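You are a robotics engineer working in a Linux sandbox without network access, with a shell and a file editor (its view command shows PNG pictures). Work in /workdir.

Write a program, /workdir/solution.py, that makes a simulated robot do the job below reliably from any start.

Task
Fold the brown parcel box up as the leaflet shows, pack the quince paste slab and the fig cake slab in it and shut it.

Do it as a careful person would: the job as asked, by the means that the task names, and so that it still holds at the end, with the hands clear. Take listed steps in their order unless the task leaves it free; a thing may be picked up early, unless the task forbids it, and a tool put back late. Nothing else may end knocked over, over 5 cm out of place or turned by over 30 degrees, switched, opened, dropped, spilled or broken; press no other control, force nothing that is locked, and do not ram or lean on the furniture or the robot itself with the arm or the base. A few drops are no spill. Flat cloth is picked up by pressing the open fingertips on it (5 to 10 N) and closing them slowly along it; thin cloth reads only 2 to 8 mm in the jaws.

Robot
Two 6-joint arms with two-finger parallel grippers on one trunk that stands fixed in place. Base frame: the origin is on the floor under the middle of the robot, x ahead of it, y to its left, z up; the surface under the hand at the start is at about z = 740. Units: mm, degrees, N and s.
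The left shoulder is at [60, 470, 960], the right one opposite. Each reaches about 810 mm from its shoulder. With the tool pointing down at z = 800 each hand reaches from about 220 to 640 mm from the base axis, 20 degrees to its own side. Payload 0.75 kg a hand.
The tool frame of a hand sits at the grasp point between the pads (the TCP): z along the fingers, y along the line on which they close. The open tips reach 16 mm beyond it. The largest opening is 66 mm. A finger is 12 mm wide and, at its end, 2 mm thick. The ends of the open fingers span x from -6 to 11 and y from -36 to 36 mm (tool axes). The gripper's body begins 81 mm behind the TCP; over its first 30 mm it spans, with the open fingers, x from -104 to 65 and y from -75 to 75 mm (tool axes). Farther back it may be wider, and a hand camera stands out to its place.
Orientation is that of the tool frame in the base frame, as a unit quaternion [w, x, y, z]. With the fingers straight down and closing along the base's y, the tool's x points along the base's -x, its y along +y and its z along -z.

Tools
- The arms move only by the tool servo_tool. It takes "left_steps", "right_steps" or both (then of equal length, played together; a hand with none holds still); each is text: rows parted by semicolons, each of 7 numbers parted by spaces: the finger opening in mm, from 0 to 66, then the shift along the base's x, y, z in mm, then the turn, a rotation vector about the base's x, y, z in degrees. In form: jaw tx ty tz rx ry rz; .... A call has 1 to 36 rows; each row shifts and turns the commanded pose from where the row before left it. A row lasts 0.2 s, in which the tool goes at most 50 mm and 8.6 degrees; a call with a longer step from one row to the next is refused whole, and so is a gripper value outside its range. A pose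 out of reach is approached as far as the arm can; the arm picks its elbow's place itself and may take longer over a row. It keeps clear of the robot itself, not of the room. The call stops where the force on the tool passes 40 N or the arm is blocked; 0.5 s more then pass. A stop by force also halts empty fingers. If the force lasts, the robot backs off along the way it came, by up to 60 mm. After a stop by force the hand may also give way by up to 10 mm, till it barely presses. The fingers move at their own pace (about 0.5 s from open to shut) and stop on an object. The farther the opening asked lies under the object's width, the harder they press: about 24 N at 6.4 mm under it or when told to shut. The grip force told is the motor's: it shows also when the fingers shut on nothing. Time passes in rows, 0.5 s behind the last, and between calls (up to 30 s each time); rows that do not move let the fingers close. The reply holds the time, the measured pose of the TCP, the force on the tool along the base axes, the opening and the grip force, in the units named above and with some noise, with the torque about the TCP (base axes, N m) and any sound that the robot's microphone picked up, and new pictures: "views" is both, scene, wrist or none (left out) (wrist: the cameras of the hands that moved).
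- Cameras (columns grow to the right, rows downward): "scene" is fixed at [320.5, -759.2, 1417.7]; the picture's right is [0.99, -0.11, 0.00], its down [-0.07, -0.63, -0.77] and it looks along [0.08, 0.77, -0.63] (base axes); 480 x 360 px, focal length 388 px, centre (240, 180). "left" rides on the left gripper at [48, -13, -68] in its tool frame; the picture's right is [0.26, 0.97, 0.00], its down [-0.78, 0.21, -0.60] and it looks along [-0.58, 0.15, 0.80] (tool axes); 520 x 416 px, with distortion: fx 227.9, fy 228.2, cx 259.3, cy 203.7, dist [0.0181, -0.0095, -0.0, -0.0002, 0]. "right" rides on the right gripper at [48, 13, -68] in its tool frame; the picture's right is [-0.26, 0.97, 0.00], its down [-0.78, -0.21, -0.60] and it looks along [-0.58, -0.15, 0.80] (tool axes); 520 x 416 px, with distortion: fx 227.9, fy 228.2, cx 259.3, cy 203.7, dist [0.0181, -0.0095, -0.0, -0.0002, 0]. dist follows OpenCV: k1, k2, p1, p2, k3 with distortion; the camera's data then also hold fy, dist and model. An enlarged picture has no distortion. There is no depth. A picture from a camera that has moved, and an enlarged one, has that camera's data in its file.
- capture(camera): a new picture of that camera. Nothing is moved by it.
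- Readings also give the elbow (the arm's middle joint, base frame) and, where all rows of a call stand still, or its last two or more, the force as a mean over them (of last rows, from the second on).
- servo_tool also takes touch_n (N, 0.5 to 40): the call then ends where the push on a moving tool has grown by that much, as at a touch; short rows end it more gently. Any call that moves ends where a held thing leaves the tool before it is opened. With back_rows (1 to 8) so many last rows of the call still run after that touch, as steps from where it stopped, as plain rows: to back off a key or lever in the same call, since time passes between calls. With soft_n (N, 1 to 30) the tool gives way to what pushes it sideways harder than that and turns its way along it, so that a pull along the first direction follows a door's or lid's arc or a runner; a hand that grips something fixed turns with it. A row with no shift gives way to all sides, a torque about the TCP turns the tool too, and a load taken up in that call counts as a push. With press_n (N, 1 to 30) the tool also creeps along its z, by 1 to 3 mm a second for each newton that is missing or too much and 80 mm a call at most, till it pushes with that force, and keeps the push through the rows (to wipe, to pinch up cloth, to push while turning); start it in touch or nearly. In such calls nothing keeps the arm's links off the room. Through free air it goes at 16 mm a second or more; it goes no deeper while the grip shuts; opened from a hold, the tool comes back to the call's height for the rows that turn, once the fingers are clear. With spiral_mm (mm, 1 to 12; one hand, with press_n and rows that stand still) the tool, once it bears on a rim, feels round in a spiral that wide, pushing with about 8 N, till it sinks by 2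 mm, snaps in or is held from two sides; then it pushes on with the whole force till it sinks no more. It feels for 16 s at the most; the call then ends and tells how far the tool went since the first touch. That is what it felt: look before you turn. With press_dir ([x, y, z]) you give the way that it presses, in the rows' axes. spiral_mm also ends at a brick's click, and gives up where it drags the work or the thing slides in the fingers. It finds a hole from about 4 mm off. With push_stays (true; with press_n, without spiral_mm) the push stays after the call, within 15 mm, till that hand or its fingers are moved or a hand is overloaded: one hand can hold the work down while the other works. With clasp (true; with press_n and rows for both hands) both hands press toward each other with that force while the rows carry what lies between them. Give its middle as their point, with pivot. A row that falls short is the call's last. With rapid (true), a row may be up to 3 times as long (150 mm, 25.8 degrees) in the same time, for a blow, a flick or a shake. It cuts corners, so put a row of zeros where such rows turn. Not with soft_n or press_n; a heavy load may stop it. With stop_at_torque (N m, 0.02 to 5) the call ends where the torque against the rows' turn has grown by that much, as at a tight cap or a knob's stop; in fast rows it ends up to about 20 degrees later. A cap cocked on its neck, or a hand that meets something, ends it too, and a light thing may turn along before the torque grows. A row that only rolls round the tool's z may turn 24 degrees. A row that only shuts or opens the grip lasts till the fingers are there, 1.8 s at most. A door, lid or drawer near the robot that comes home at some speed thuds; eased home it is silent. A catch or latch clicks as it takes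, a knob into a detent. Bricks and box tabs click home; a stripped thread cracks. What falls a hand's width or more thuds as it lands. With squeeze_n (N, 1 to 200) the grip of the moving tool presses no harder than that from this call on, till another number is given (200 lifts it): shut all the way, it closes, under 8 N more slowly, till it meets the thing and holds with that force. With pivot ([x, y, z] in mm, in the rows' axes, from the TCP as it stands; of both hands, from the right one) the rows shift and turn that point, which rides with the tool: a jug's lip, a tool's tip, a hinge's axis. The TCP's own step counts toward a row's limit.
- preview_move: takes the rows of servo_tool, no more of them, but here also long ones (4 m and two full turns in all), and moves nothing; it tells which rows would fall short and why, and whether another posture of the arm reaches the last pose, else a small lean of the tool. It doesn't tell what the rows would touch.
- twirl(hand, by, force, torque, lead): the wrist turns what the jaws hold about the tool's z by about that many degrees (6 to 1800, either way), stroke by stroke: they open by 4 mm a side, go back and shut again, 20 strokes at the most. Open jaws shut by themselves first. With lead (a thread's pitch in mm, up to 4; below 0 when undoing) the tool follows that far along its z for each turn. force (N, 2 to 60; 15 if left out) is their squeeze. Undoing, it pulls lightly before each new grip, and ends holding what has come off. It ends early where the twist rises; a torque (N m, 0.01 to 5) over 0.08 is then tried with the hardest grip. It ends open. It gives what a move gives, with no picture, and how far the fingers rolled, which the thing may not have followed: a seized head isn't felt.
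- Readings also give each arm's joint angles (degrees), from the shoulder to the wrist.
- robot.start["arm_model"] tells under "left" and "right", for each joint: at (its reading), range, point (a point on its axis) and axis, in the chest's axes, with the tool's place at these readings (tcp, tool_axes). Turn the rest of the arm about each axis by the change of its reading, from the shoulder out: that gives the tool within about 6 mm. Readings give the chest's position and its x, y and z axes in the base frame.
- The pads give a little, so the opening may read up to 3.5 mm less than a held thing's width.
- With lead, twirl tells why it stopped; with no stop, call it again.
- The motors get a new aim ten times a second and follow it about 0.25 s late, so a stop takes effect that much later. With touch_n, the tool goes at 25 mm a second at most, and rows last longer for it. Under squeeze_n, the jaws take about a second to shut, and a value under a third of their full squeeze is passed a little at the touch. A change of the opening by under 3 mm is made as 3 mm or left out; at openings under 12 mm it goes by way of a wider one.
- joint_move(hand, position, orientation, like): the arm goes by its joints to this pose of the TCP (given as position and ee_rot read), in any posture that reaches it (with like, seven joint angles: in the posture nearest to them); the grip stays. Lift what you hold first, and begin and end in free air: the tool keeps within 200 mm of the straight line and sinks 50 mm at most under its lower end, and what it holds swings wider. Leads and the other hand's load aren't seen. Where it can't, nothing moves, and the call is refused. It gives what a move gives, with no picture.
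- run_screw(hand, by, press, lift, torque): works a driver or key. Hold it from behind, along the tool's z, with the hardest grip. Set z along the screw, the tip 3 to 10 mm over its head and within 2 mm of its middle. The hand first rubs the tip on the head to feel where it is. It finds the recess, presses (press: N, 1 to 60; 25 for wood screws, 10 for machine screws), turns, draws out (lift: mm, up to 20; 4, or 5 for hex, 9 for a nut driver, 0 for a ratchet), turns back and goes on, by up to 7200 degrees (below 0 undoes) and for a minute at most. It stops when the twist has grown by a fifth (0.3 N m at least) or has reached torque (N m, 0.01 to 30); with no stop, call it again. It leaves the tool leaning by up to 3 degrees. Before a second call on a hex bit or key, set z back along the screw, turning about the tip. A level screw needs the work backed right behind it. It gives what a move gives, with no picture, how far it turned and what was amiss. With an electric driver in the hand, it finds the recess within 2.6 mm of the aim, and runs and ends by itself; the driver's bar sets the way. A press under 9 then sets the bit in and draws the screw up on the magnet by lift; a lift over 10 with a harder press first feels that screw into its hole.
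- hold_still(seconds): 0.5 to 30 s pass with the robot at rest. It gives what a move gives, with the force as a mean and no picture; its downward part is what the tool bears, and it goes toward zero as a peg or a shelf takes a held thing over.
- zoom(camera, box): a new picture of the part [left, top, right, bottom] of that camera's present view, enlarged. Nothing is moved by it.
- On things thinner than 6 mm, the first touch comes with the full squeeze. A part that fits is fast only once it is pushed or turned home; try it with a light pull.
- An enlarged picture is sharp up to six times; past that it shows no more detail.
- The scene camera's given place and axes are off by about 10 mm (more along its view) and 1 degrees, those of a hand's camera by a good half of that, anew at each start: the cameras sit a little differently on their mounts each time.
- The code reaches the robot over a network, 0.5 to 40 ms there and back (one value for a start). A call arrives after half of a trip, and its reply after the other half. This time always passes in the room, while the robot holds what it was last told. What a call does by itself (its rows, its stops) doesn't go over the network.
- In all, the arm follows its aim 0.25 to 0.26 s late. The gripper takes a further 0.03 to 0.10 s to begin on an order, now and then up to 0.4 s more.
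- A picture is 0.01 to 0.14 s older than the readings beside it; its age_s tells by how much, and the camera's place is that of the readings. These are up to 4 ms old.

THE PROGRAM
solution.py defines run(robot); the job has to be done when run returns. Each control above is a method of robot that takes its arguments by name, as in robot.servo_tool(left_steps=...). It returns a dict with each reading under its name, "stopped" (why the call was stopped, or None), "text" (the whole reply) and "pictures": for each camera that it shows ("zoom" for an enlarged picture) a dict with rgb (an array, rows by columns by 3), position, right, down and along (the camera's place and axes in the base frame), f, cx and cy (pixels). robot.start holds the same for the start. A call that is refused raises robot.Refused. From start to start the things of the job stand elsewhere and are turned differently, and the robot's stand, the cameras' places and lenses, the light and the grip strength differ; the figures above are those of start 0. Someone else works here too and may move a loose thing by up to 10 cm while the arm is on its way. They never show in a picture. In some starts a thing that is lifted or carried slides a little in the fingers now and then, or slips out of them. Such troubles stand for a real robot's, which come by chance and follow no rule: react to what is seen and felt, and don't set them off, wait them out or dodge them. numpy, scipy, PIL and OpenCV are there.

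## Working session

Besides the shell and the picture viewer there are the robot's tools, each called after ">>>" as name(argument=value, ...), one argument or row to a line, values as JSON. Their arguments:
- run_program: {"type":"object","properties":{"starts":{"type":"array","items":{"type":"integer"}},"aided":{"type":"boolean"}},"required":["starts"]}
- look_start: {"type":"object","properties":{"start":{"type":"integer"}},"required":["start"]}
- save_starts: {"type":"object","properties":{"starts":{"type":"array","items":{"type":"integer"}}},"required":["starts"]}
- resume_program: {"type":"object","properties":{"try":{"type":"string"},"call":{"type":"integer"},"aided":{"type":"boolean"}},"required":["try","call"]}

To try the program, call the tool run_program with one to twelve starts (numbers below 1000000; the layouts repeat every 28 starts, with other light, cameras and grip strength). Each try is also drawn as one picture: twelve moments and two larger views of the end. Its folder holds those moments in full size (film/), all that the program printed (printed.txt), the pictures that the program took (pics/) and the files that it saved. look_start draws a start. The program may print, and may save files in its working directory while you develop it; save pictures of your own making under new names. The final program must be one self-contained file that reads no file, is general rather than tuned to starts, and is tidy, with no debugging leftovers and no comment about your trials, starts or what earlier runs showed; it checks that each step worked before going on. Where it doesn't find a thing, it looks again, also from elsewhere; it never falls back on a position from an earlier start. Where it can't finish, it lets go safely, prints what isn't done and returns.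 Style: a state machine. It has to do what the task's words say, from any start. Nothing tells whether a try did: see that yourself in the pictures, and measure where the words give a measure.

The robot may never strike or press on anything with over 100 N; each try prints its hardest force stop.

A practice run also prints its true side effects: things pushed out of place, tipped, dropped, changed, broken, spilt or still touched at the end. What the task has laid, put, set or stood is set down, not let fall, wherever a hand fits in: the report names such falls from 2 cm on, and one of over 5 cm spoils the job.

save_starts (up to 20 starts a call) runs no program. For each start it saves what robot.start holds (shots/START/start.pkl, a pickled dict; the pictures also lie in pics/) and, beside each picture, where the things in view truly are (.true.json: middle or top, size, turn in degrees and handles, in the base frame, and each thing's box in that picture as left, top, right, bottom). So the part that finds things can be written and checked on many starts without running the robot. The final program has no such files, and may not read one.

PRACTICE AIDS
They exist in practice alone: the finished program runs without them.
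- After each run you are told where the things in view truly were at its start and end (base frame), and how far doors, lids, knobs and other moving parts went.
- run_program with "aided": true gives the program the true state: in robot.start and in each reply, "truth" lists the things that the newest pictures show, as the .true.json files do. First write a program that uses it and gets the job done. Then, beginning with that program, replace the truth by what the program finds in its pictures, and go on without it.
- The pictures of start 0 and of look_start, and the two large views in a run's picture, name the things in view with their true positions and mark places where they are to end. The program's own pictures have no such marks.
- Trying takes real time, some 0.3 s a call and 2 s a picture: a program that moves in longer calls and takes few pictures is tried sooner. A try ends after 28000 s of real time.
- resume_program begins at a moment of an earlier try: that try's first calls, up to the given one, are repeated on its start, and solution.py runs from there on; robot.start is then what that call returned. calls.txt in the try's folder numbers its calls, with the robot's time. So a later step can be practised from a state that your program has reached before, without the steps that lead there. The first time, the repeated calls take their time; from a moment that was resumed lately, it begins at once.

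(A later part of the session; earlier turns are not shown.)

>>> run_program(
  starts=[11,12,13,14,15,16,17,18,19],
  aided=true,
)

```text
start 11: the program ran to its end; ended at 694 s after 400 calls; force stops 1, the hardest at 41 N; side effects: none; picture: runs/103_start11/film.png
truly, at the start (base frame, mm): brown parcel box middle [333.0, -14.0, 741.0], turned -62.0 degrees; quince paste slab middle [578.0, 254.0, 750.0], turned 175.0 degrees; brown parcel box inside top [337.0, -13.0, 743.0], turned -62.0 degrees; fig cake slab middle [482.0, -347.0, 750.0], turned -5.0 degrees; brown parcel box right inner wall middle [427.0, -193.0, 741.0], turned to 0.0 degrees (shut 90.0, open 0.0); brown parcel box right wall top middle [411.0, -162.0, 741.0], turned to 0.0 degrees (shut 90.0, open 0.0); brown parcel box right front ear middle [311.0, -161.0, 741.0], turned to -0.0 degrees (shut 90.0, open 0.0); brown parcel box right outer wall middle [394.0, -130.0, 741.0], turned to -0.0 degrees (shut 90.0, open 0.0); brown parcel box left back ear middle [355.0, 133.0, 741.0], turned to 0.0 degrees (shut 90.0, open 0.0); brown parcel box left outer wall middle [272.0, 101.0, 741.0], turned to -0.0 degrees (shut 90.0, open 0.0); brown parcel box back wall middle [412.0, 27.0, 741.0], turned to -0.0 degrees (shut 90.0, open 0.0); brown parcel box left wall top middle [255.0, 133.0, 741.0], turned to 0.0 degrees (shut 90.0, open 0.0); brown parcel box left lid wing middle [438.0, 166.0, 741.0], turned to 0.0 degrees (shut 90.0, open 0.0); brown parcel box left inner wall middle [239.0, 164.0, 741.0], turned to 0.0 degrees (shut 90.0, open 0.0); brown parcel box right back ear middle [466.0, -80.0, 741.0], turned to 0.0 degrees (shut 90.0, open 0.0);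 brown parcel box lid middle [489.0, 68.0, 741.0], turned to -0.0 degrees (shut 90.0, open 0.0)
truly, at the end (base frame, mm): brown parcel box right wall top middle [346.0, -220.0, 807.0], turned to 89.8 degrees (shut 90.0, open 0.0); brown parcel box left wall top middle [334.0, -30.0, 806.0], turned to 94.1 degrees (shut 90.0, open 0.0); brown parcel box right outer wall middle [346.0, -223.0, 774.0], turned to 89.6 degrees (shut 90.0, open 0.0); brown parcel box left outer wall middle [334.0, -26.0, 774.0], turned to 89.6 degrees (shut 90.0, open 0.0); brown parcel box right lid wing middle [347.0, -211.0, 780.0], turned to 91.3 degrees (shut 90.0, open 0.0); brown parcel box right inner wall middle [346.0, -216.0, 775.0], turned to 89.6 degrees (shut 90.0, open 0.0); brown parcel box left inner wall middle [334.0, -34.0, 774.0], turned to 85.2 degrees (shut 90.0, open 0.0); brown parcel box left lid wing middle [336.0, -42.0, 781.0], turned to 99.7 degrees (shut 90.0, open 0.0); brown parcel box lid middle [341.0, -125.0, 804.0], turned to 91.5 degrees (shut 90.0, open 0.0); brown parcel box front wall middle [283.0, -128.0, 774.0], turned to 89.3 degrees (shut 90.0, open 0.0); brown parcel box tuck flap middle [287.0, -128.0, 773.0], turned to 88.1 degrees (shut 90.0, open 0.0); brown parcel box back wall middle [396.0, -121.0, 774.0], turned to 90.9 degrees (shut 90.0, open 0.0)
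truly, parts that move: brown parcel box right inner wall turns from 90 (shut) to 0 (open) degrees: 0 at the start, 0 to 109.6 on the way, 89.6 at the end; brown parcel box right wall top turns from 90 (shut) to 0 (open) degrees: 0 at the start, -0.2 to 99.1 on the way, 89.8 at the end; brown parcel box right front ear turns from 90 (shut) to 0 (open) degrees: -0 at the start, -19.2 to 172 on the way, 89.5 at the end; brown parcel box right outer wall turns from 90 (shut) to 0 (open) degrees: -0 at the start, -2.9 to 90.4 on the way, 89.6 at the end; brown parcel box left back ear turns from 90 (shut) to 0 (open) degrees: 0 at the start, 0 to 172 on the way, 89.5 at the end; brown parcel box left outer wall turns from 90 (shut) to 0 (open) degrees: -0 at the start, -0 to 90.4 on the way, 89.6 at the end; brown parcel box back wall turns from 90 (shut) to 0 (open) degrees: -0 at the start, -0 to 92.4 on the way, 90.9 at the end; brown parcel box left wall top turns from 90 (shut) to 0 (open) degrees: 0 at the start, 0 to 98.5 on the way, 94.1 at the end
fig cake slab packed: stopped in row 14 (right hand): the force on the tool passed its limit at 41 N (the readings are from after the stop); the commanded pose is now the measured one
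The box is folded, packed and shut.

start 12: the program ran to its end; ended at 680 s after 387 calls; force stops 0; side effects: none; picture: runs/103_start12/film.png
truly, at the start (base frame, mm): brown parcel box middle [345.0, -56.0, 741.0], turned -87.0 degrees; quince paste slab middle [302.0, 257.0, 750.0], turned -84.0 degrees; brown parcel box inside top [349.0, -56.0, 743.0], turned -87.0 degrees; fig cake slab middle [535.0, -302.0, 750.0], turned -32.0 degrees; brown parcel box left back ear middle [427.0, 68.0, 741.0], turned to 0.0 degrees (shut 90.0, open 0.0); brown parcel box left wall top middle [337.0, 110.0, 741.0], turned to 0.0 degrees (shut 90.0, open 0.0); brown parcel box left outer wall middle [339.0, 75.0, 741.0], turned to -0.0 degrees (shut 90.0, open 0.0); brown parcel box left inner wall middle [335.0, 146.0, 741.0], turned to 0.0 degrees (shut 90.0, open 0.0); brown parcel box left lid wing middle [516.0, 64.0, 741.0], turned to 0.0 degrees (shut 90.0, open 0.0); brown parcel box back wall middle [434.0, -52.0, 741.0], turned to -0.0 degrees (shut 90.0, open 0.0); brown parcel box left front ear middle [252.0, 59.0, 741.0], turned to -0.0 degrees (shut 90.0, open 0.0); brown parcel box lid middle [522.0, -47.0, 741.0], turned to -0.0 degrees (shut 90.0, open 0.0); brown parcel box front wall middle [257.0, -61.0, 741.0], turned to 0.0 degrees (shut 90.0, open 0.0); brown parcel box right outer wall middle [352.0, -187.0, 741.0], turned to -0.0 degrees (shut 90.0, open 0.0); brown parcel box right front ear middle [264.0, -181.0, 741.0], turned to -0.0 degrees (shut 90.0, open 0.0); brown parcel box tuck flap middle [605.0, -43.0, 741.0], turned to -0.0 degrees (shut 90.0, open 0.0)
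truly, at the end (base frame, mm): brown parcel box left wall top middle [331.0, -22.0, 806.0], turned to 94.4 degrees (shut 90.0, open 0.0); brown parcel box right wall top middle [334.0, -212.0, 807.0], turned to 81.6 degrees (shut 90.0, open 0.0); brown parcel box left outer wall middle [331.0, -19.0, 774.0], turned to 89.6 degrees (shut 90.0, open 0.0); brown parcel box right outer wall middle [334.0, -216.0, 774.0], turned to 89.6 degrees (shut 90.0, open 0.0); brown parcel box right lid wing middle [335.0, -203.0, 780.0], turned to 93.3 degrees (shut 90.0, open 0.0); brown parcel box left lid wing middle [332.0, -34.0, 780.0], turned to 99.3 degrees (shut 90.0, open 0.0); brown parcel box left inner wall middle [331.0, -26.0, 774.0], turned to 84.9 degrees (shut 90.0, open 0.0); brown parcel box right inner wall middle [334.0, -208.0, 776.0], turned to 97.7 degrees (shut 90.0, open 0.0); brown parcel box lid middle [333.0, -117.0, 804.0], turned to 91.2 degrees (shut 90.0, open 0.0); brown parcel box front wall middle [276.0, -118.0, 774.0], turned to 89.2 degrees (shut 90.0, open 0.0); brown parcel box tuck flap middle [279.0, -118.0, 773.0], turned to 88.4 degrees (shut 90.0, open 0.0); brown parcel box back wall middle [388.0, -116.0, 774.0], turned to 91.2 degrees (shut 90.0, open 0.0)
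truly, parts that move: brown parcel box left back ear turns from 90 (shut) to 0 (open) degrees: 0 at the start, 0 to 172 on the way, 89.5 at the end; brown parcel box left wall top turns from 90 (shut) to 0 (open) degrees: 0 at the start, 0 to 98.4 on the way, 94.4 at the end; brown parcel box left outer wall turns from 90 (shut) to 0 (open) degrees: -0 at the start, -0 to 90.4 on the way, 89.6 at the end; brown parcel box left inner wall turns from 90 (shut) to 0 (open) degrees: 0 at the start, 0 to 104.8 on the way, 84.9 at the end; brown parcel box left lid wing turns from 90 (shut) to 0 (open) degrees: 0 at the start, -0.6 to 172 on the way, 99.3 at the end; brown parcel box back wall turns from 90 (shut) to 0 (open) degrees: -0 at the start, -0 to 92.4 on the way, 91.2 at the end; brown parcel box left front ear turns from 90 (shut) to 0 (open) degrees: -0 at the start, -25 to 172 on the way, 89.5 at the end; brown parcel box lid turns from 90 (shut) to 0 (open) degrees: -0 at the start, -1.4 to 91.3 on the way, 91.2 at the end
The box is folded, packed and shut.

start 13: the program ran to its end; ended at 215 s after 139 calls; force stops 1, the hardest at 40 N; side effects: none; picture: runs/103_start13/film.png
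truly, at the start (base frame, mm): brown parcel box middle [275.0, -82.0, 741.0], turned -109.0 degrees; quince paste slab middle [425.0, 229.0, 750.0], turned 79.0 degrees; brown parcel box inside top [279.0, -84.0, 743.0], turned -109.0 degrees; fig cake slab middle [348.0, -394.0, 750.0], turned -91.0 degrees; brown parcel box right lid wing middle [406.0, -245.0, 741.0], turned to 0.0 degrees (shut 90.0, open 0.0); brown parcel box right back ear middle [319.0, -224.0, 741.0], turned to 0.0 degrees (shut 90.0, open 0.0); brown parcel box lid middle [442.0, -140.0, 741.0], turned to -0.0 degrees (shut 90.0, open 0.0); brown parcel box tuck flap middle [521.0, -167.0, 741.0], turned to -0.0 degrees (shut 90.0, open 0.0); brown parcel box back wall middle [359.0, -111.0, 741.0], turned to -0.0 degrees (shut 90.0, open 0.0); brown parcel box right outer wall middle [233.0, -206.0, 741.0], turned to -0.0 degrees (shut 90.0, open 0.0); brown parcel box left outer wall middle [317.0, 41.0, 741.0], turned to -0.0 degrees (shut 90.0, open 0.0); brown parcel box left wall top middle [329.0, 75.0, 741.0], turned to 0.0 degrees (shut 90.0, open 0.0); brown parcel box left front ear middle [231.0, 59.0, 741.0], turned to -0.0 degrees (shut 90.0, open 0.0); brown parcel box left inner wall middle [340.0, 109.0, 741.0], turned to 0.0 degrees (shut 90.0, open 0.0); brown parcel box left back ear middle [397.0, 3.0, 741.0], turned to 0.0 degrees (shut 90.0, open 0.0); brown parcel box front wall middle [191.0, -54.0, 741.0], turned to 0.0 degrees (shut 90.0, open 0.0)
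truly, at the end (base frame, mm): brown parcel box middle [297.0, -19.0, 742.0], turned -94.0 degrees; quince paste slab middle [419.0, 405.0, 750.0], turned 79.0 degrees; brown parcel box inside top [301.0, -19.0, 743.0], turned -94.0 degrees; fig cake slab middle [348.0, -394.0, 750.0], turned -91.0 degrees; brown parcel box right inner wall middle [282.0, -220.0, 742.0], turned to 0.0 degrees (shut 90.0, open 0.0); brown parcel box right back ear middle [364.0, -119.0, 777.0], turned to 90.0 degrees (shut 90.0, open 0.0); brown parcel box right wall top middle [285.0, -185.0, 742.0], turned to 0.2 degrees (shut 90.0, open 0.0); brown parcel box left inner wall middle [311.0, 183.0, 742.0], turned to -0.1 degrees (shut 90.0, open 0.0); brown parcel box left wall top middle [309.0, 148.0, 742.0], turned to 0.1 degrees (shut 90.0, open 0.0); brown parcel box left back ear middle [378.0, 71.0, 777.0], turned to 88.6 degrees (shut 90.0, open 0.0); brown parcel box right outer wall middle [287.0, -150.0, 742.0], turned to 0.3 degrees (shut 90.0, open 0.0); brown parcel box left outer wall middle [306.0, 112.0, 742.0], turned to 0.0 degrees (shut 90.0, open 0.0); brown parcel box left front ear middle [218.0, 107.0, 742.0], turned to 0.1 degrees (shut 90.0, open 0.0); brown parcel box right front ear middle [201.0, -132.0, 742.0], turned to 0.6 degrees (shut 90.0, open 0.0); brown parcel box right lid wing middle [454.0, -141.0, 791.0], turned to 0.1 degrees (shut 90.0, open 0.0); brown parcel box left lid wing middle [470.0, 80.0, 791.0], turned to 0.1 degrees (shut 90.0, open 0.0)
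truly, parts that move: brown parcel box right lid wing turns from 90 (shut) to 0 (open) degrees: 0 at the start, 0 to 0.1 on the way, 0.1 at the end; brown parcel box right back ear turns from 90 (shut) to 0 (open) degrees: 0 at the start, 0 to 172 on the way, 90 at the end; brown parcel box lid turns from 90 (shut) to 0 (open) degrees: -0 at the start, -0.1 to -0 on the way, -0.1 at the end; brown parcel box tuck flap turns from 90 (shut) to 0 (open) degrees: -0 at the start, -0 to -0 on the way, -0 at the end; brown parcel box back wall turns from 90 (shut) to 0 (open) degrees: -0 at the start, -0 to 92.4 on the way, 13.2 at the end; brown parcel box right outer wall turns from 90 (shut) to 0 (open) degrees: -0 at the start, -0 to 0.7 on the way, 0.3 at the end; brown parcel box left outer wall turns from 90 (shut) to 0 (open) degrees: -0 at the start, -0 to 0.2 on the way, 0 at the end; brown parcel box left wall top turns from 90 (shut) to 0 (open) degrees: 0 at the start, 0 to 0.1 on the way, 0.1 at the end
left back ear in: stopped in row 30 (right hand): the force on the tool passed its limit at 40 N (the readings are from after the stop); the commanded pose is now the measured one
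front wall creased: the box has not stayed on its back wall
front wall creased: the box has not stayed on its back wall
DEV STOP back wall creased

start 14: the program ran to its end; ended at 695 s after 405 calls; force stops 0; side effects: none; picture: runs/103_start14/film.png
truly, at the start (base frame, mm): brown parcel box middle [333.0, 41.0, 741.0], turned -126.0 degrees; quince paste slab middle [299.0, 424.0, 750.0], turned 17.0 degrees; brown parcel box inside top [336.0, 39.0, 743.0], turned -126.0 degrees; fig cake slab middle [493.0, -353.0, 750.0], turned -94.0 degrees; brown parcel box left front ear middle [333.0, 190.0, 741.0], turned to -0.0 degrees (shut 90.0, open 0.0); brown parcel box right back ear middle [332.0, -107.0, 741.0], turned to 0.0 degrees (shut 90.0, open 0.0); brown parcel box left wall top middle [432.0, 176.0, 741.0], turned to 0.0 degrees (shut 90.0, open 0.0); brown parcel box left outer wall middle [411.0, 147.0, 741.0], turned to -0.0 degrees (shut 90.0, open 0.0); brown parcel box left inner wall middle [453.0, 204.0, 741.0], turned to 0.0 degrees (shut 90.0, open 0.0); brown parcel box back wall middle [405.0, -12.0, 741.0], turned to -0.0 degrees (shut 90.0, open 0.0); brown parcel box right outer wall middle [255.0, -64.0, 741.0], turned to -0.0 degrees (shut 90.0, open 0.0); brown parcel box right lid wing middle [410.0, -153.0, 741.0], turned to 0.0 degrees (shut 90.0, open 0.0); brown parcel box right wall top middle [234.0, -93.0, 741.0], turned to 0.0 degrees (shut 90.0, open 0.0); brown parcel box lid middle [475.0, -63.0, 741.0], turned to -0.0 degrees (shut 90.0, open 0.0); brown parcel box front wall middle [262.0, 94.0, 741.0], turned to 0.0 degrees (shut 90.0, open 0.0); brown parcel box right inner wall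 middle [213.0, -122.0, 741.0], turned to 0.0 degrees (shut 90.0, open 0.0)
truly, at the end (base frame, mm): brown parcel box right wall top middle [349.0, -222.0, 807.0], turned to 84.3 degrees (shut 90.0, open 0.0); brown parcel box left wall top middle [342.0, -31.0, 806.0], turned to 94.8 degrees (shut 90.0, open 0.0); brown parcel box right outer wall middle [350.0, -225.0, 774.0], turned to 89.6 degrees (shut 90.0, open 0.0); brown parcel box left outer wall middle [341.0, -28.0, 774.0], turned to 89.6 degrees (shut 90.0, open 0.0); brown parcel box right lid wing middle [350.0, -212.0, 780.0], turned to 93.9 degrees (shut 90.0, open 0.0); brown parcel box right inner wall middle [349.0, -218.0, 775.0], turned to 95.0 degrees (shut 90.0, open 0.0); brown parcel box left lid wing middle [343.0, -43.0, 780.0], turned to 99.2 degrees (shut 90.0, open 0.0); brown parcel box left inner wall middle [342.0, -35.0, 774.0], turned to 84.6 degrees (shut 90.0, open 0.0); brown parcel box lid middle [346.0, -126.0, 804.0], turned to 91.3 degrees (shut 90.0, open 0.0); brown parcel box front wall middle [289.0, -129.0, 774.0], turned to 89.3 degrees (shut 90.0, open 0.0); brown parcel box tuck flap middle [292.0, -129.0, 773.0], turned to 88.3 degrees (shut 90.0, open 0.0); brown parcel box back wall middle [401.0, -124.0, 774.0], turned to 91.1 degrees (shut 90.0, open 0.0)
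truly, parts that move: brown parcel box left front ear turns from 90 (shut) to 0 (open) degrees: -0 at the start, -20.3 to 172 on the way, 89.5 at the end; brown parcel box right back ear turns from 90 (shut) to 0 (open) degrees: 0 at the start, 0 to 172 on the way, 89.5 at the end; brown parcel box left wall top turns from 90 (shut) to 0 (open) degrees: 0 at the start, 0 to 98.6 on the way, 94.8 at the end; brown parcel box left outer wall turns from 90 (shut) to 0 (open) degrees: -0 at the start, -0 to 90.4 on the way, 89.6 at the end; brown parcel box left inner wall turns from 90 (shut) to 0 (open) degrees: 0 at the start, 0 to 107 on the way, 84.6 at the end; brown parcel box back wall turns from 90 (shut) to 0 (open) degrees: -0 at the start, -0 to 92.4 on the way, 91.1 at the end; brown parcel box right outer wall turns from 90 (shut) to 0 (open) degrees: -0 at the start, -2.3 to 90.4 on the way, 89.6 at the end; brown parcel box right lid wing turns from 90 (shut) to 0 (open) degrees: 0 at the start, 0 to 172 on the way, 93.9 at the end
quince paste slab out of the way: the quince paste slab is not to be seen
The box is folded, packed and shut.

start 15: the program ran to its end; ended at 688 s after 398 calls; force stops 0; side effects: none; picture: runs/103_start15/film.png
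truly, at the start (base frame, mm): brown parcel box middle [339.0, 7.0, 741.0], turned -101.0 degrees; quince paste slab middle [324.0, 304.0, 750.0], turned 50.0 degrees; brown parcel box inside top [343.0, 6.0, 743.0], turned -101.0 degrees; fig cake slab middle [468.0, -222.0, 750.0], turned 16.0 degrees; brown parcel box right outer wall middle [314.0, -122.0, 741.0], turned to -0.0 degrees (shut 90.0, open 0.0); brown parcel box right back ear middle [402.0, -128.0, 741.0], turned to 0.0 degrees (shut 90.0, open 0.0); brown parcel box right wall top middle [307.0, -157.0, 741.0], turned to 0.0 degrees (shut 90.0, open 0.0); brown parcel box right inner wall middle [300.0, -191.0, 741.0], turned to 0.0 degrees (shut 90.0, open 0.0); brown parcel box back wall middle [427.0, -10.0, 741.0], turned to -0.0 degrees (shut 90.0, open 0.0); brown parcel box right front ear middle [230.0, -94.0, 741.0], turned to -0.0 degrees (shut 90.0, open 0.0); brown parcel box right lid wing middle [491.0, -136.0, 741.0], turned to 0.0 degrees (shut 90.0, open 0.0); brown parcel box front wall middle [252.0, 24.0, 741.0], turned to 0.0 degrees (shut 90.0, open 0.0); brown parcel box left inner wall middle [378.0, 205.0, 741.0], turned to 0.0 degrees (shut 90.0, open 0.0); brown parcel box left wall top middle [371.0, 171.0, 741.0], turned to 0.0 degrees (shut 90.0, open 0.0); brown parcel box lid middle [512.0, -27.0, 741.0], turned to -0.0 degrees (shut 90.0, open 0.0); brown parcel box left outer wall middle [364.0, 135.0, 741.0], turned to -0.0 degrees (shut 90.0, open 0.0)
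truly, at the end (base frame, mm): brown parcel box left wall top middle [343.0, -29.0, 806.0], turned to 94.1 degrees (shut 90.0, open 0.0); brown parcel box right wall top middle [355.0, -219.0, 807.0], turned to 85.7 degrees (shut 90.0, open 0.0); brown parcel box left outer wall middle [343.0, -25.0, 774.0], turned to 89.6 degrees (shut 90.0, open 0.0); brown parcel box right outer wall middle [355.0, -222.0, 774.0], turned to 89.6 degrees (shut 90.0, open 0.0); brown parcel box left inner wall middle [344.0, -32.0, 774.0], turned to 85.3 degrees (shut 90.0, open 0.0); brown parcel box left lid wing middle [345.0, -41.0, 781.0], turned to 99.7 degrees (shut 90.0, open 0.0); brown parcel box right lid wing middle [355.0, -209.0, 780.0], turned to 93.6 degrees (shut 90.0, open 0.0); brown parcel box right inner wall middle [354.0, -215.0, 775.0], turned to 93.6 degrees (shut 90.0, open 0.0); brown parcel box lid middle [349.0, -124.0, 804.0], turned to 91.2 degrees (shut 90.0, open 0.0); brown parcel box front wall middle [292.0, -127.0, 774.0], turned to 89.2 degrees (shut 90.0, open 0.0); brown parcel box tuck flap middle [295.0, -127.0, 773.0], turned to 88.4 degrees (shut 90.0, open 0.0); brown parcel box back wall middle [405.0, -120.0, 774.0], turned to 91.2 degrees (shut 90.0, open 0.0)
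truly, parts that move: brown parcel box right outer wall turns from 90 (shut) to 0 (open) degrees: -0 at the start, -3 to 90.4 on the way, 89.6 at the end; brown parcel box right back ear turns from 90 (shut) to 0 (open) degrees: 0 at the start, 0 to 172 on the way, 89.5 at the end; brown parcel box right wall top turns from 90 (shut) to 0 (open) degrees: 0 at the start, -0.3 to 99.2 on the way, 85.7 at the end; brown parcel box right inner wall turns from 90 (shut) to 0 (open) degrees: 0 at the start, 0 to 107 on the way, 93.6 at the end; brown parcel box back wall turns from 90 (shut) to 0 (open) degrees: -0 at the start, -0 to 92 on the way, 91.2 at the end; brown parcel box right front ear turns from 90 (shut) to 0 (open) degrees: -0 at the start, -23.1 to 172 on the way, 89.5 at the end; brown parcel box right lid wing turns from 90 (shut) to 0 (open) degrees: 0 at the start, -0.7 to 172 on the way, 93.6 at the end; brown parcel box front wall turns from 90 (shut) to 0 (open) degrees: 0 at the start, 0 to 146 on the way, 89.2 at the end
The box is folded, packed and shut.

start 16: the program ran to its end; ended at 664 s after 381 calls; force stops 0; side effects: pb quince was dropped, not set down; quince paste slab was let fall 6 cm into its place; picture: runs/103_start16/film.png
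truly, at the start (base frame, mm): brown parcel box middle [330.0, -39.0, 741.0], turned -84.0 degrees; quince paste slab middle [471.0, 234.0, 750.0], turned -178.0 degrees; brown parcel box inside top [334.0, -39.0, 743.0], turned -84.0 degrees; fig cake slab middle [477.0, -388.0, 750.0], turned 106.0 degrees; brown parcel box right inner wall middle [351.0, -240.0, 741.0], turned to 0.0 degrees (shut 90.0, open 0.0); brown parcel box right wall top middle [348.0, -205.0, 741.0], turned to 0.0 degrees (shut 90.0, open 0.0); brown parcel box left outer wall middle [316.0, 91.0, 741.0], turned to -0.0 degrees (shut 90.0, open 0.0); brown parcel box left wall top middle [312.0, 127.0, 741.0], turned to 0.0 degrees (shut 90.0, open 0.0); brown parcel box left inner wall middle [309.0, 162.0, 741.0], turned to 0.0 degrees (shut 90.0, open 0.0); brown parcel box right outer wall middle [344.0, -169.0, 741.0], turned to -0.0 degrees (shut 90.0, open 0.0); brown parcel box left back ear middle [405.0, 89.0, 741.0], turned to 0.0 degrees (shut 90.0, open 0.0); brown parcel box right back ear middle [430.0, -149.0, 741.0], turned to 0.0 degrees (shut 90.0, open 0.0); brown parcel box left front ear middle [230.0, 71.0, 741.0], turned to -0.0 degrees (shut 90.0, open 0.0); brown parcel box right front ear middle [256.0, -168.0, 741.0], turned to -0.0 degrees (shut 90.0, open 0.0); brown parcel box left lid wing middle [494.0, 90.0, 741.0], turned to 0.0 degrees (shut 90.0, open 0.0); brown parcel box back wall middle [419.0, -30.0, 741.0], turned to -0.0 degrees (shut 90.0, open 0.0)
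truly, at the end (base frame, mm): quince paste slab middle [369.0, 94.0, 765.0], turned -12.0 degrees; brown parcel box right wall top middle [347.0, -215.0, 807.0], turned to 84.0 degrees (shut 90.0, open 0.0); brown parcel box left wall top middle [343.0, -25.0, 806.0], turned to 93.8 degrees (shut 90.0, open 0.0); brown parcel box right outer wall middle [347.0, -218.0, 774.0], turned to 89.6 degrees (shut 90.0, open 0.0); brown parcel box left outer wall middle [343.0, -21.0, 774.0], turned to 89.6 degrees (shut 90.0, open 0.0); brown parcel box right lid wing middle [348.0, -205.0, 780.0], turned to 93.6 degrees (shut 90.0, open 0.0); brown parcel box right inner wall middle [347.0, -211.0, 775.0], turned to 95.3 degrees (shut 90.0, open 0.0); brown parcel box left lid wing middle [344.0, -36.0, 780.0], turned to 98.8 degrees (shut 90.0, open 0.0); brown parcel box left inner wall middle [343.0, -28.0, 774.0], turned to 85.5 degrees (shut 90.0, open 0.0); brown parcel box lid middle [345.0, -120.0, 804.0], turned to 91.2 degrees (shut 90.0, open 0.0); brown parcel box front wall middle [288.0, -121.0, 774.0], turned to 89.2 degrees (shut 90.0, open 0.0); brown parcel box tuck flap middle [291.0, -121.0, 773.0], turned to 88.4 degrees (shut 90.0, open 0.0); brown parcel box back wall middle [401.0, -119.0, 774.0], turned to 91.2 degrees (shut 90.0, open 0.0)
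truly, parts that move: brown parcel box right inner wall turns from 90 (shut) to 0 (open) degrees: 0 at the start, 0 to 106.2 on the way, 95.3 at the end; brown parcel box right wall top turns from 90 (shut) to 0 (open) degrees: 0 at the start, -0.3 to 99.3 on the way, 84 at the end; brown parcel box left outer wall turns from 90 (shut) to 0 (open) degrees: -0 at the start, -0 to 90.4 on the way, 89.6 at the end; brown parcel box left wall top turns from 90 (shut) to 0 (open) degrees: 0 at the start, 0 to 98.6 on the way, 93.8 at the end; brown parcel box left inner wall turns from 90 (shut) to 0 (open) degrees: 0 at the start, 0 to 110.3 on the way, 85.5 at the end; brown parcel box right outer wall turns from 90 (shut) to 0 (open) degrees: -0 at the start, -2.2 to 90.4 on the way, 89.6 at the end; brown parcel box left back ear turns from 90 (shut) to 0 (open) degrees: 0 at the start, 0 to 172 on the way, 89.5 at the end; brown parcel box right back ear turns from 90 (shut) to 0 (open) degrees: 0 at the start, 0 to 172 on the way, 89.5 at the end
The box is folded, packed and shut.

start 17: the program ran to its end; ended at 683 s after 395 calls; force stops 0; side effects: none; picture: runs/103_start17/film.png
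truly, at the start (base frame, mm): brown parcel box middle [328.0, -99.0, 741.0], turned -92.0 degrees; quince paste slab middle [508.0, 125.0, 750.0], turned 95.0 degrees; brown parcel box inside top [332.0, -99.0, 743.0], turned -92.0 degrees; fig cake slab middle [335.0, -465.0, 750.0], turned 47.0 degrees; brown parcel box right inner wall middle [323.0, -301.0, 741.0], turned to 0.0 degrees (shut 90.0, open 0.0); brown parcel box right wall top middle [324.0, -266.0, 741.0], turned to 0.0 degrees (shut 90.0, open 0.0); brown parcel box right back ear middle [413.0, -222.0, 741.0], turned to 0.0 degrees (shut 90.0, open 0.0); brown parcel box right outer wall middle [325.0, -230.0, 741.0], turned to -0.0 degrees (shut 90.0, open 0.0); brown parcel box left front ear middle [244.0, 23.0, 741.0], turned to -0.0 degrees (shut 90.0, open 0.0); brown parcel box left outer wall middle [332.0, 32.0, 741.0], turned to -0.0 degrees (shut 90.0, open 0.0); brown parcel box left wall top middle [333.0, 67.0, 741.0], turned to 0.0 degrees (shut 90.0, open 0.0); brown parcel box front wall middle [240.0, -97.0, 741.0], turned to 0.0 degrees (shut 90.0, open 0.0); brown parcel box right lid wing middle [502.0, -215.0, 741.0], turned to 0.0 degrees (shut 90.0, open 0.0); brown parcel box left inner wall middle [334.0, 103.0, 741.0], turned to 0.0 degrees (shut 90.0, open 0.0); brown parcel box left back ear middle [419.0, 18.0, 741.0], turned to 0.0 degrees (shut 90.0, open 0.0); brown parcel box right front ear middle [237.0, -217.0, 741.0], turned to -0.0 degrees (shut 90.0, open 0.0)
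truly, at the end (base frame, mm): brown parcel box right wall top middle [339.0, -219.0, 807.0], turned to 86.8 degrees (shut 90.0, open 0.0); brown parcel box left wall top middle [337.0, -29.0, 806.0], turned to 93.9 degrees (shut 90.0, open 0.0); brown parcel box right outer wall middle [339.0, -223.0, 774.0], turned to 89.6 degrees (shut 90.0, open 0.0); brown parcel box right lid wing middle [340.0, -210.0, 780.0], turned to 93.5 degrees (shut 90.0, open 0.0); brown parcel box right inner wall middle [338.0, -215.0, 775.0], turned to 92.6 degrees (shut 90.0, open 0.0); brown parcel box left outer wall middle [337.0, -25.0, 774.0], turned to 89.6 degrees (shut 90.0, open 0.0); brown parcel box left inner wall middle [337.0, -33.0, 774.0], turned to 85.5 degrees (shut 90.0, open 0.0); brown parcel box left lid wing middle [339.0, -41.0, 780.0], turned to 99.2 degrees (shut 90.0, open 0.0); brown parcel box lid middle [338.0, -124.0, 804.0], turned to 91.5 degrees (shut 90.0, open 0.0); brown parcel box front wall middle [281.0, -124.0, 774.0], turned to 89.3 degrees (shut 90.0, open 0.0); brown parcel box tuck flap middle [284.0, -124.0, 773.0], turned to 88.1 degrees (shut 90.0, open 0.0); brown parcel box back wall middle [394.0, -124.0, 774.0], turned to 90.9 degrees (shut 90.0, open 0.0)
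truly, parts that move: brown parcel box right inner wall turns from 90 (shut) to 0 (open) degrees: 0 at the start, 0 to 111.7 on the way, 92.6 at the end; brown parcel box right wall top turns from 90 (shut) to 0 (open) degrees: 0 at the start, 0 to 99 on the way, 86.8 at the end; brown parcel box right back ear turns from 90 (shut) to 0 (open) degrees: 0 at the start, 0 to 172 on the way, 89.5 at the end; brown parcel box right outer wall turns from 90 (shut) to 0 (open) degrees: -0 at the start, -2.2 to 90.4 on the way, 89.6 at the end; brown parcel box left front ear turns from 90 (shut) to 0 (open) degrees: -0 at the start, -18.1 to 172 on the way, 89.5 at the end; brown parcel box left outer wall turns from 90 (shut) to 0 (open) degrees: -0 at the start, -0 to 90.4 on the way, 89.6 at the end; brown parcel box left wall top turns from 90 (shut) to 0 (open) degrees: 0 at the start, 0 to 98.4 on the way, 93.9 at the end; brown parcel box front wall turns from 90 (shut) to 0 (open) degrees: 0 at the start, 0 to 143.9 on the way, 89.3 at the end
The box is folded, packed and shut.

start 18: the program ran to its end; ended at 667 s after 386 calls; force stops 0; side effects: none; picture: runs/103_start18/film.png
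truly, at the start (base frame, mm): brown parcel box middle [334.0, -70.0, 741.0], turned -63.0 degrees; quince paste slab middle [349.0, 229.0, 750.0], turned -75.0 degrees; brown parcel box inside top [338.0, -68.0, 743.0], turned -63.0 degrees; fig cake slab middle [430.0, -378.0, 750.0], turned -148.0 degrees; brown parcel box left back ear middle [359.0, 76.0, 741.0], turned to 0.0 degrees (shut 90.0, open 0.0); brown parcel box left wall top middle [260.0, 79.0, 741.0], turned to 0.0 degrees (shut 90.0, open 0.0); brown parcel box left outer wall middle [276.0, 47.0, 741.0], turned to -0.0 degrees (shut 90.0, open 0.0); brown parcel box left inner wall middle [244.0, 111.0, 741.0], turned to 0.0 degrees (shut 90.0, open 0.0); brown parcel box left lid wing middle [443.0, 108.0, 741.0], turned to 0.0 degrees (shut 90.0, open 0.0); brown parcel box back wall middle [414.0, -30.0, 741.0], turned to -0.0 degrees (shut 90.0, open 0.0); brown parcel box left front ear middle [202.0, -2.0, 741.0], turned to -0.0 degrees (shut 90.0, open 0.0); brown parcel box lid middle [492.0, 9.0, 741.0], turned to -0.0 degrees (shut 90.0, open 0.0); brown parcel box right inner wall middle [425.0, -251.0, 741.0], turned to 0.0 degrees (shut 90.0, open 0.0); brown parcel box right wall top middle [409.0, -219.0, 741.0], turned to 0.0 degrees (shut 90.0, open 0.0); brown parcel box front wall middle [255.0, -110.0, 741.0], turned to 0.0 degrees (shut 90.0, open 0.0); brown parcel box right outer wall middle [393.0, -187.0, 741.0], turned to -0.0 degrees (shut 90.0, open 0.0)
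truly, at the end (base frame, mm): brown parcel box right wall top middle [344.0, -212.0, 807.0], turned to 83.8 degrees (shut 90.0, open 0.0); brown parcel box left wall top middle [343.0, -21.0, 806.0], turned to 93.8 degrees (shut 90.0, open 0.0); brown parcel box right outer wall middle [344.0, -215.0, 774.0], turned to 89.6 degrees (shut 90.0, open 0.0); brown parcel box right lid wing middle [345.0, -203.0, 780.0], turned to 92.1 degrees (shut 90.0, open 0.0); brown parcel box right inner wall middle [344.0, -208.0, 775.0], turned to 95.6 degrees (shut 90.0, open 0.0); brown parcel box left outer wall middle [343.0, -18.0, 774.0], turned to 89.6 degrees (shut 90.0, open 0.0); brown parcel box left inner wall middle [343.0, -25.0, 774.0], turned to 85.5 degrees (shut 90.0, open 0.0); brown parcel box left lid wing middle [344.0, -34.0, 781.0], turned to 100.3 degrees (shut 90.0, open 0.0); brown parcel box lid middle [344.0, -116.0, 804.0], turned to 91.3 degrees (shut 90.0, open 0.0); brown parcel box front wall middle [286.0, -117.0, 774.0], turned to 89.3 degrees (shut 90.0, open 0.0); brown parcel box tuck flap middle [290.0, -117.0, 773.0], turned to 88.3 degrees (shut 90.0, open 0.0); brown parcel box back wall middle [399.0, -116.0, 774.0], turned to 91.1 degrees (shut 90.0, open 0.0)
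truly, parts that move: brown parcel box left back ear turns from 90 (shut) to 0 (open) degrees: 0 at the start, 0 to 172 on the way, 89.5 at the end; brown parcel box left wall top turns from 90 (shut) to 0 (open) degrees: 0 at the start, 0 to 98.4 on the way, 93.8 at the end; brown parcel box left outer wall turns from 90 (shut) to 0 (open) degrees: -0 at the start, -0 to 90.4 on the way, 89.6 at the end; brown parcel box left inner wall turns from 90 (shut) to 0 (open) degrees: 0 at the start, 0 to 109.7 on the way, 85.5 at the end; brown parcel box left lid wing turns from 90 (shut) to 0 (open) degrees: 0 at the start, -0.5 to 172 on the way, 100.3 at the end; brown parcel box back wall turns from 90 (shut) to 0 (open) degrees: -0 at the start, -0 to 92.4 on the way, 91.1 at the end; brown parcel box left front ear turns from 90 (shut) to 0 (open) degrees: -0 at the start, -19.5 to 172 on the way, 89.5 at the end; brown parcel box lid turns from 90 (shut) to 0 (open) degrees: -0 at the start, -1.4 to 91.3 on the way, 91.3 at the end
The box is folded, packed and shut.

start 19: the program ran to its end; ended at 696 s after 401 calls; force stops 0; side effects: none; picture: runs/103_start19/film.png
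truly, at the start (base frame, mm): brown parcel box middle [333.0, -16.0, 741.0], turned -112.0 degrees; quince paste slab middle [436.0, 269.0, 750.0], turned 130.0 degrees; brown parcel box inside top [337.0, -17.0, 743.0], turned -112.0 degrees; fig cake slab middle [301.0, -351.0, 750.0], turned 148.0 degrees; brown parcel box right outer wall middle [284.0, -137.0, 741.0], turned to -0.0 degrees (shut 90.0, open 0.0); brown parcel box right back ear middle [369.0, -160.0, 741.0], turned to 0.0 degrees (shut 90.0, open 0.0); brown parcel box right wall top middle [271.0, -171.0, 741.0], turned to 0.0 degrees (shut 90.0, open 0.0); brown parcel box right inner wall middle [257.0, -203.0, 741.0], turned to 0.0 degrees (shut 90.0, open 0.0); brown parcel box right front ear middle [207.0, -94.0, 741.0], turned to -0.0 degrees (shut 90.0, open 0.0); brown parcel box back wall middle [416.0, -49.0, 741.0], turned to -0.0 degrees (shut 90.0, open 0.0); brown parcel box right lid wing middle [455.0, -185.0, 741.0], turned to 0.0 degrees (shut 90.0, open 0.0); brown parcel box left front ear middle [297.0, 128.0, 741.0], turned to -0.0 degrees (shut 90.0, open 0.0); brown parcel box front wall middle [251.0, 17.0, 741.0], turned to 0.0 degrees (shut 90.0, open 0.0); brown parcel box lid middle [497.0, -82.0, 741.0], turned to -0.0 degrees (shut 90.0, open 0.0); brown parcel box left outer wall middle [383.0, 105.0, 741.0], turned to -0.0 degrees (shut 90.0, open 0.0); brown parcel box left wall top middle [396.0, 139.0, 741.0], turned to 0.0 degrees (shut 90.0, open 0.0)
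truly, at the end (base frame, mm): brown parcel box right wall top middle [341.0, -213.0, 807.0], turned to 82.0 degrees (shut 90.0, open 0.0); brown parcel box left wall top middle [337.0, -23.0, 806.0], turned to 94.8 degrees (shut 90.0, open 0.0); brown parcel box right outer wall middle [341.0, -216.0, 774.0], turned to 89.6 degrees (shut 90.0, open 0.0); brown parcel box right lid wing middle [342.0, -204.0, 780.0], turned to 91.3 degrees (shut 90.0, open 0.0); brown parcel box left outer wall middle [337.0, -19.0, 774.0], turned to 89.6 degrees (shut 90.0, open 0.0); brown parcel box right inner wall middle [341.0, -209.0, 775.0], turned to 97.3 degrees (shut 90.0, open 0.0); brown parcel box left lid wing middle [339.0, -34.0, 780.0], turned to 97.2 degrees (shut 90.0, open 0.0); brown parcel box left inner wall middle [337.0, -26.0, 774.0], turned to 84.5 degrees (shut 90.0, open 0.0); brown parcel box lid middle [340.0, -118.0, 804.0], turned to 91.4 degrees (shut 90.0, open 0.0); brown parcel box front wall middle [282.0, -119.0, 774.0], turned to 89.3 degrees (shut 90.0, open 0.0); brown parcel box tuck flap middle [285.0, -119.0, 773.0], turned to 88.2 degrees (shut 90.0, open 0.0); brown parcel box back wall middle [395.0, -117.0, 774.0], turned to 91.0 degrees (shut 90.0, open 0.0)
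truly, parts that move: brown parcel box right outer wall turns from 90 (shut) to 0 (open) degrees: -0 at the start, -2.2 to 90.4 on the way, 89.6 at the end; brown parcel box right back ear turns from 90 (shut) to 0 (open) degrees: 0 at the start, 0 to 172 on the way, 89.5 at the end; brown parcel box right wall top turns from 90 (shut) to 0 (open) degrees: 0 at the start, -0.1 to 98.8 on the way, 82 at the end; brown parcel box right inner wall turns from 90 (shut) to 0 (open) degrees: 0 at the start, 0 to 109.2 on the way, 97.3 at the end; brown parcel box right front ear turns from 90 (shut) to 0 (open) degrees: -0 at the start, -16.6 to 172 on the way, 89.5 at the end; brown parcel box back wall turns from 90 (shut) to 0 (open) degrees: -0 at the start, -0 to 92.4 on the way, 91 at the end; brown parcel box right lid wing turns from 90 (shut) to 0 (open) degrees: 0 at the start, -0.3 to 172 on the way, 91.3 at the end; brown parcel box left front ear turns from 90 (shut) to 0 (open) degrees: -0 at the start, -16.6 to 172 on the way, 89.5 at the end
The box is folded, packed and shut.
```

```bash
cd /workdir; python3 tools/summ.py 103
```

```text
11: bf qpso fcso lbei:91/90 rbei:90/90 bwc:26/26 bwc:39/39 fwc fwu:73/73 fei:92/93 lsl:6 rsl:0 qpsp fcsp <#313 stopped in row 14 (right hand): the force on the tool passed its limit> REACH wi:93/94 fb:58/56 ls
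12: bf qpso fcso lbei:91/90 rbei:91/90 bwc:26/26 bwc:39/39 fwc fwu:75/75 fei:91/90 lsl:6 (#183  ['right hand out of reach, approached as far as the arm can=row ) REACH rsl:6 qpsp fcsp wi:92/93 fb:61/50 ls:87/91
13: bf qpso lbei <#32 stopped in row 30 (right hand): the force on the tool passed its limit> lbei:91/91 rbei:92/90 bwc:26/26 bwc:39/39 fwc <#105 the box has not stayed on its back wall> bwc:41/41 fwc <#129 the box has not stayed on its back wall> bwc
14: bf qpso <#16 the quince paste slab is not to be seen> qpso lbei:85/90 rbei:91/90 bwc:26/26 bwc:39/39 fwc fwu:73/73 fei:92/93 lsl:6 rsl:6 qpsp fcsp wi:92/94 fb:61/60 ls:85/91
15: bf qpso fcso lbei:91/90 rbei:90/89 bwc:26/26 bwc:38/38 fwc fwu:74/74 fei:92/89 lsl:6 rsl:6 qpsp fcsp wi:92/93 fb:60/57 ls
16: bf qpso lbei:91/90 rbei:90/89 bwc:26/26 bwc:39/39 fwc fwu:74/74 fei:91/89 lsl:0 (#173  ['right hand out of reach, approached as far as the arm can=row ) REACH rsl:0 qpsp (#284  ['left hand out of reach, approached as far as the arm can=row 5) (#286  ['left hand out of reach, approached as far as the arm can=row 1) (#287  ['left hand out of reach, approached as far as the arm can=row 1) (#289  ['left hand out of reach, approached as far as the arm can=row 1) REACH fcsp wi:91/93 fb:61/60 ls:86/91
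17: bf qpso fcso lbei:91/90 rbei:91/90 bwc:26/27 bwc:39/39 fwc fwu:73/73 fei:92/93 lsl:6 rsl:10 qpsp fcsp wi:92/93 fb:62/60 ls
18: bf qpso lbei:91/90 rbei:89/89 bwc:26/26 bwc:39/39 fwc fwu:73/73 fei:91/89 lsl:6 (#174  ['right hand out of reach, approached as far as the arm can=row ) rsl:6 qpsp fcsp wi:92/92 fb:61/53 ls:88/91
19: bf qpso fcso lbei:91/89 rbei:76/90 bwc:27/27 bwc:39/39 fwc fwu:72/72 fei:92/92 lsl:6 rsl:6 qpsp fcsp wi:91/91 fb:60/51 ls:88/91
```

```bash
cd /workdir && python3 tools/summ.py 103 16 'quince' 'fig'; echo; python3 tools/summ.py 103 11 'fig'; echo; python3 tools/summ.py 103 13 'left back ear' 'wall creased'; python3 tools/summ.py 103 14 'quince paste slab out'; grep -h "out of reach\|REACH" runs/103_start1[28]/log.txt | cut -c1-220
```

```text
== #16 t=26 quince paste slab out of the way 1
   slab {'quince paste slab': array([465.3, 236.9, 2.5])} [471.0, 234.0, 750.0] -178.0
#22 gripped [1.6 -0.2 -0.6] [-6 3 2] [5 6 1] 49.9 T[330,-39,741 y6 t0]
   MOVED qui [469 235 763] [427 404 774] -178.0 1
   MOVED qui [427 404 774] [426 408 758] -178.0 0
#27 down [-1.2 -1.3 -0.5] [-7 1 6] [5 5 2] 49.9 T[330,-39,741 y6 t0]
  look#32 604 x=327.2/330.0 y=-36.7/-39.0 yaw=6.3/6.0
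== #275 t=474 quince paste slab packed 1
   slab {'quince paste slab': array([418.9, 407.7, 2.5])} [427.0, 405.0, 750.0] -178.0
#281 gripped [-1.6 1.3 -0.8] [-5 1 3] [5 6 0] 49.9 T[346,-1,741 y0 t0]
   MOVED qui [427 406 751] [428 406 766] -178.0 0
REACH left [349.5 266.1 765.3] 19.7 [36 16 132 -2 15 178]
   MOVED qui [428 406 766] [338 232 767] -70.0 18
REACH left [322.8 81.7 832 ] 2.6 [62 28 93 -16 54 178]
   MOVED qui [338 232 767] [330 154 837] -70.0 18
NOTE#284 ['left hand out of reach, approached as far as the arm can=row 5 (row 5: joint 6 at its end (1 is at the shoulder); short by 13.0 mm and 1.0 degrees)']
#285 over [0 0 0] [-4 6 -1] [5 6 1] 49.9 T[346,-1,741 y0 t0] lfe=90
REACH left [327.5 145.2 832.1] 10.1 [57 19 108 -17 46 178]
NOTE#286 ['left hand out of reach, approached as far as the arm can=row 1 (row 1: joint 6 at its end (1 is at the shoulder); short by 8.0 mm and 2.0 degrees)']
REACH left [328 143.1 830.8] 4.7 [57 19 108 -16 45 178]
NOTE#287 ['left hand out of reach, approached as far as the arm can=row 1 (row 1: joint 6 at its end (1 is at the shoulder); short by 3.0 mm and 1.0 degrees)']
REACH left [353.8 35 758.2] 228.0 [62 43 81 -17 47 178]
REACH left [329.4 139.2 830.3] 4.8 [57 20 107 -15 45 178]
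NOTE#289 ['left hand out of reach, approached as far as the arm can=row 1 (row 1: joint 6 at its end (1 is at the shoulder); short by 3.0 mm and 1.0 degrees)']
REACH left [353.8 35 750.2] 229.0 [62 44 81 -18 46 178]
#291 down [-25.9 109.8 83.1] [-5 7 1] [5 6 0] 49.9 T[346,-1,741 y0 t0]
REACH left [353.8 35 750.2] 229.0 [62 44 81 -18 46 178]
   MOVED qui [332 145 832] [352 174 765] -46.0 90
REACH left [353.8 35 881.4] 213.0 [62 32 76 -15 63 178]
SINGULAR left [322.1 156.3 990 ] 0.0 [50 7 91 0 75 3]
  look#296 465 x=343.3/346.0 y=-2.9/-6.0 yaw=0.7/1.0 lfe=92.6/89.8~2
== #296 t=508 fig cake slab packed 1
   slab {'fig cake slab': array([475.8, -384.9, 106.1])} [477.0, -388.0, 750.0] 106.0
#302 gripped [2.2 -0.4 0.4] [-2 -1 2] [1 -1 -1] 43.8 T[346,-6,741 y1 t0] lfe=90
   MOVED fig [478 -387 763] [337 -236 772] -179.0 1
   MOVED fig [337 -236 772] [350 -43 829] -179.0 1
#306 over [0 0 0] [-4 -8 -1] [1 -2 -1] 43.8 T[346,-6,741 y1 t0]
   MOVED fig [350 -43 829] [346 -43 771] -179.0 0
#310 down [0.1 -0.7 -1.7] [-3 -4 2] [2 -1 -1] 43.8 T[352,-7,741 y2 t0]
  look#315 654 x=349.3/352.0 y=-3.8/-7.0 yaw=1.9/2.0 lfe=92.7/89.8~2

== #32 t=48 fig cake slab out of the way 1
   slab {'fig cake slab': array([483.2, -345.5, 175.2])} [482.0, -347.0, 750.0] -5.0
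#38 gripped [1.9 -2 -0 ] [-8 -2 3] [-4 5 -3] 44.1 T[333,-14,741 y28 t0]
   MOVED fig [479 -347 763] [417 -409 771] -4.0 0
#43 down [-0.2 0.8 -0.2] [-6 -0 4] [-5 5 -2] 44.1 T[333,-14,741 y28 t0]
  look#48 546 x=334.0/333.0 y=-13.7/-14.0 yaw=27.9/28.0
== #313 t=528 fig cake slab packed 1
   slab {'fig cake slab': array([416.7, -409.1, 174.9])} [415.0, -410.0, 750.0] -5.0
#319 gripped [2.6 0.7 -1.2] [-6 -1 2] [5 -5 1] 44.1 T[342,0,741 y0 t0] lfe=90
   MOVED fig [415 -409 750] [413 -409 766] -5.0 1
REACH right [350.9 -265.4 765.3] 14.2 [34 16 132 3 18 175]
   MOVED fig [413 -409 766] [332 -229 770] -110.0 18
REACH right [324.2 -122.1 832 ] 3.6 [58 22 103 -14 51 175]
   MOVED fig [332 -229 770] [348 -34 826] -110.0 19
#323 over [0 0 0] [-5 -8 -1] [6 -6 1] 44.1 T[342,0,741 y0 t0] rfe=90
REACH right [348 -36.7 818.5] 17.2 [60 37 79 -12 61 175]
   MOVED fig [348 -34 826] [345 -29 775] -102.0 15
REACH right [346.9 -31.9 769.6] 17.7 [61 41 83 -14 50 175]
REACH right [351.6 -28.4 765.7] 15.2 [60 42 82 -13 50 175]
NOTE#326 stopped in row 14 (right hand): the force on the tool passed its limit at 41 N (the readin []
HITCH stopped in row 14 (right hand): the force on the tool passed its limit at 41 N (the readings are from after the stop); the commanded pose is now the measured one
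  look#332 624 x=339.3/338.0 y=3.5/3.0 yaw=-1.5/-1.0 rfe=92.8/89.5~2

== #32 t=49 left back ear in 1
   MOVED box [275 -82 741] [296 -14 741] -94.0 0
NOTE#34 stopped in row 30 (right hand): the force on the tool passed its limit at 40 N (the readin []
HITCH stopped in row 30 (right hand): the force on the tool passed its limit at 40 N (the readings are from after the stop); the commanded pose is now the measured one
  look#39 440 x=301.1/296.0 y=-12.5/-14.0 yaw=-3.6/-4.0
== #39 t=62 left back ear in 2
   down [0.7 2.1 0.5]
#47 scooped [0.5 -5 5.7] [-7 11 6] [-5 -11 25] 66.0 T[296,-14,742 y-4 t0] lbe=61
#52 peak [-1.2 6.5 -2.6] [-13 17 16] [-4 -4 31] 23.2 T[296,-14,742 y-4 t0] lbe=172
  look#58 487 x=301.9/297.0 y=-11.8/-14.0 yaw=-3.6/-4.0 lbe=91.5/91.1
== #77 t=130 back wall creased 1
#82 pinched [-1.8 1.4 -0.2] [5 -6 -1] [3 2 5] 1.9 T[299,-18,742 y-4 t0] rbe=89
#83 pinched [0.4 -0.9 -0.2] [3 2 5] [5 -6 -1] 1.8 T[299,-18,742 y-4 t0]
#85 raised [-3.4 3.2 -0.6] [2 -6 2] [0 5 6] 2.0 T[298,-18,742 y-4 t0] back=68 lbe=87
  look#91 441 x=303.8/299.0 y=-14.5/-16.0 yaw=-4.2/-5.0 back=26.8/26.8
== #91 t=149 back wall creased 2
#96 pinched [-1.1 0.5 -2.4] [10 -10 -1] [3 1 5] 1.8 T[299,-17,742 y-5 t0]
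#97 pinched [-1 0.3 -0.2] [3 1 5] [10 -10 -1] 1.8 T[299,-17,742 y-5 t0]
#99 raised [-3.2 2.8 -0.1] [1 -4 6] [-1 4 5] 1.9 T[295,-17,742 y-4 t0] back=92 lbe=86 rbe=88
  look#105 435 x=302.1/297.0 y=-15.8/-18.0 yaw=-3.8/-4.0 back=39.7/39.4
== #105 t=168 front wall creased 1
  look#111 420 x=301.8/297.0 y=-16.5/-18.0 yaw=-3.9/-5.0 base=3.5 back=31.8/16.0
HITCH the box has not stayed on its back wall
  look#115 427 x=301.6/297.0 y=-16.2/-18.0 yaw=-4.0/-5.0 back=27.6
== #115 t=182 back wall creased 3
#120 pinched [0.2 0.9 -0.5] [7 -8 0] [1 1 5] 1.8 T[297,-18,742 y-5 t0]
#121 pinched [-1.2 0.8 0.3] [1 1 5] [7 -8 0] 1.8 T[297,-18,742 y-5 t0]
#123 raised [-1.7 2.4 2 ] [-1 -3 6] [-1 4 5] 1.9 T[296,-20,743 y-4 t1] back=92 lbe=87
  look#129 435 x=301.8/297.0 y=-17.0/-19.0 yaw=-3.3/-4.0 back=41.2/41.0
== #129 t=202 front wall creased 2
  look#135 437 x=302.2/297.0 y=-17.1/-19.0 yaw=-3.2/-4.0 back=29.7/13.2
HITCH the box has not stayed on its back wall
  look#139 432 x=301.7/297.0 y=-17.3/-19.0 yaw=-3.3/-4.0 base=1.9 back=26.6
== #139 t=215 back wall creased 4
== #16 t=26 quince paste slab out of the way 1
   MOVED qui [299 424 750] [297 349 750] 20.0 0
   slab {} [297.0, 349.0, 750.0] 20.0
HITCH the quince paste slab is not to be seen
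  look#37 527 x=335.6/333.0 y=42.0/41.0 yaw=-36.1/-36.0
== #37 t=50 quince paste slab out of the way 2
   slab {'quince paste slab': array([298 , 349.9, 20.5])} [297.0, 349.0, 750.0] 20.0
#43 gripped [4 0.2 0.3] [-2 1 6] [5 6 1] 49.8 T[333,41,741 y-36 t0]
   MOVED qui [298 346 751] [298 346 768] 20.0 0
   MOVED qui [298 346 768] [413 408 761] 20.0 0
#48 down [-2.3 -0.7 -0 ] [0 2 8] [5 6 3] 49.8 T[333,41,741 y-36 t0]
  look#53 516 x=335.8/333.0 y=42.1/41.0 yaw=-36.1/-36.0
REACH right [364.6  33.2 884.2] 5.0 [ 52.  62.  22.  20. 101. 147.]
NOTE#183  ['right hand out of reach, approached as far as the arm can=row 13 (row 13: joint 2 at its end (1 is at the shoulder); short by 4.0 mm and 1.0 degrees)']
NOTE#174  ['right hand out of reach, approached as far as the arm can=row 14 (row 14: the arm is stretched; short by 6.0 mm and 2.0 degrees)']
```

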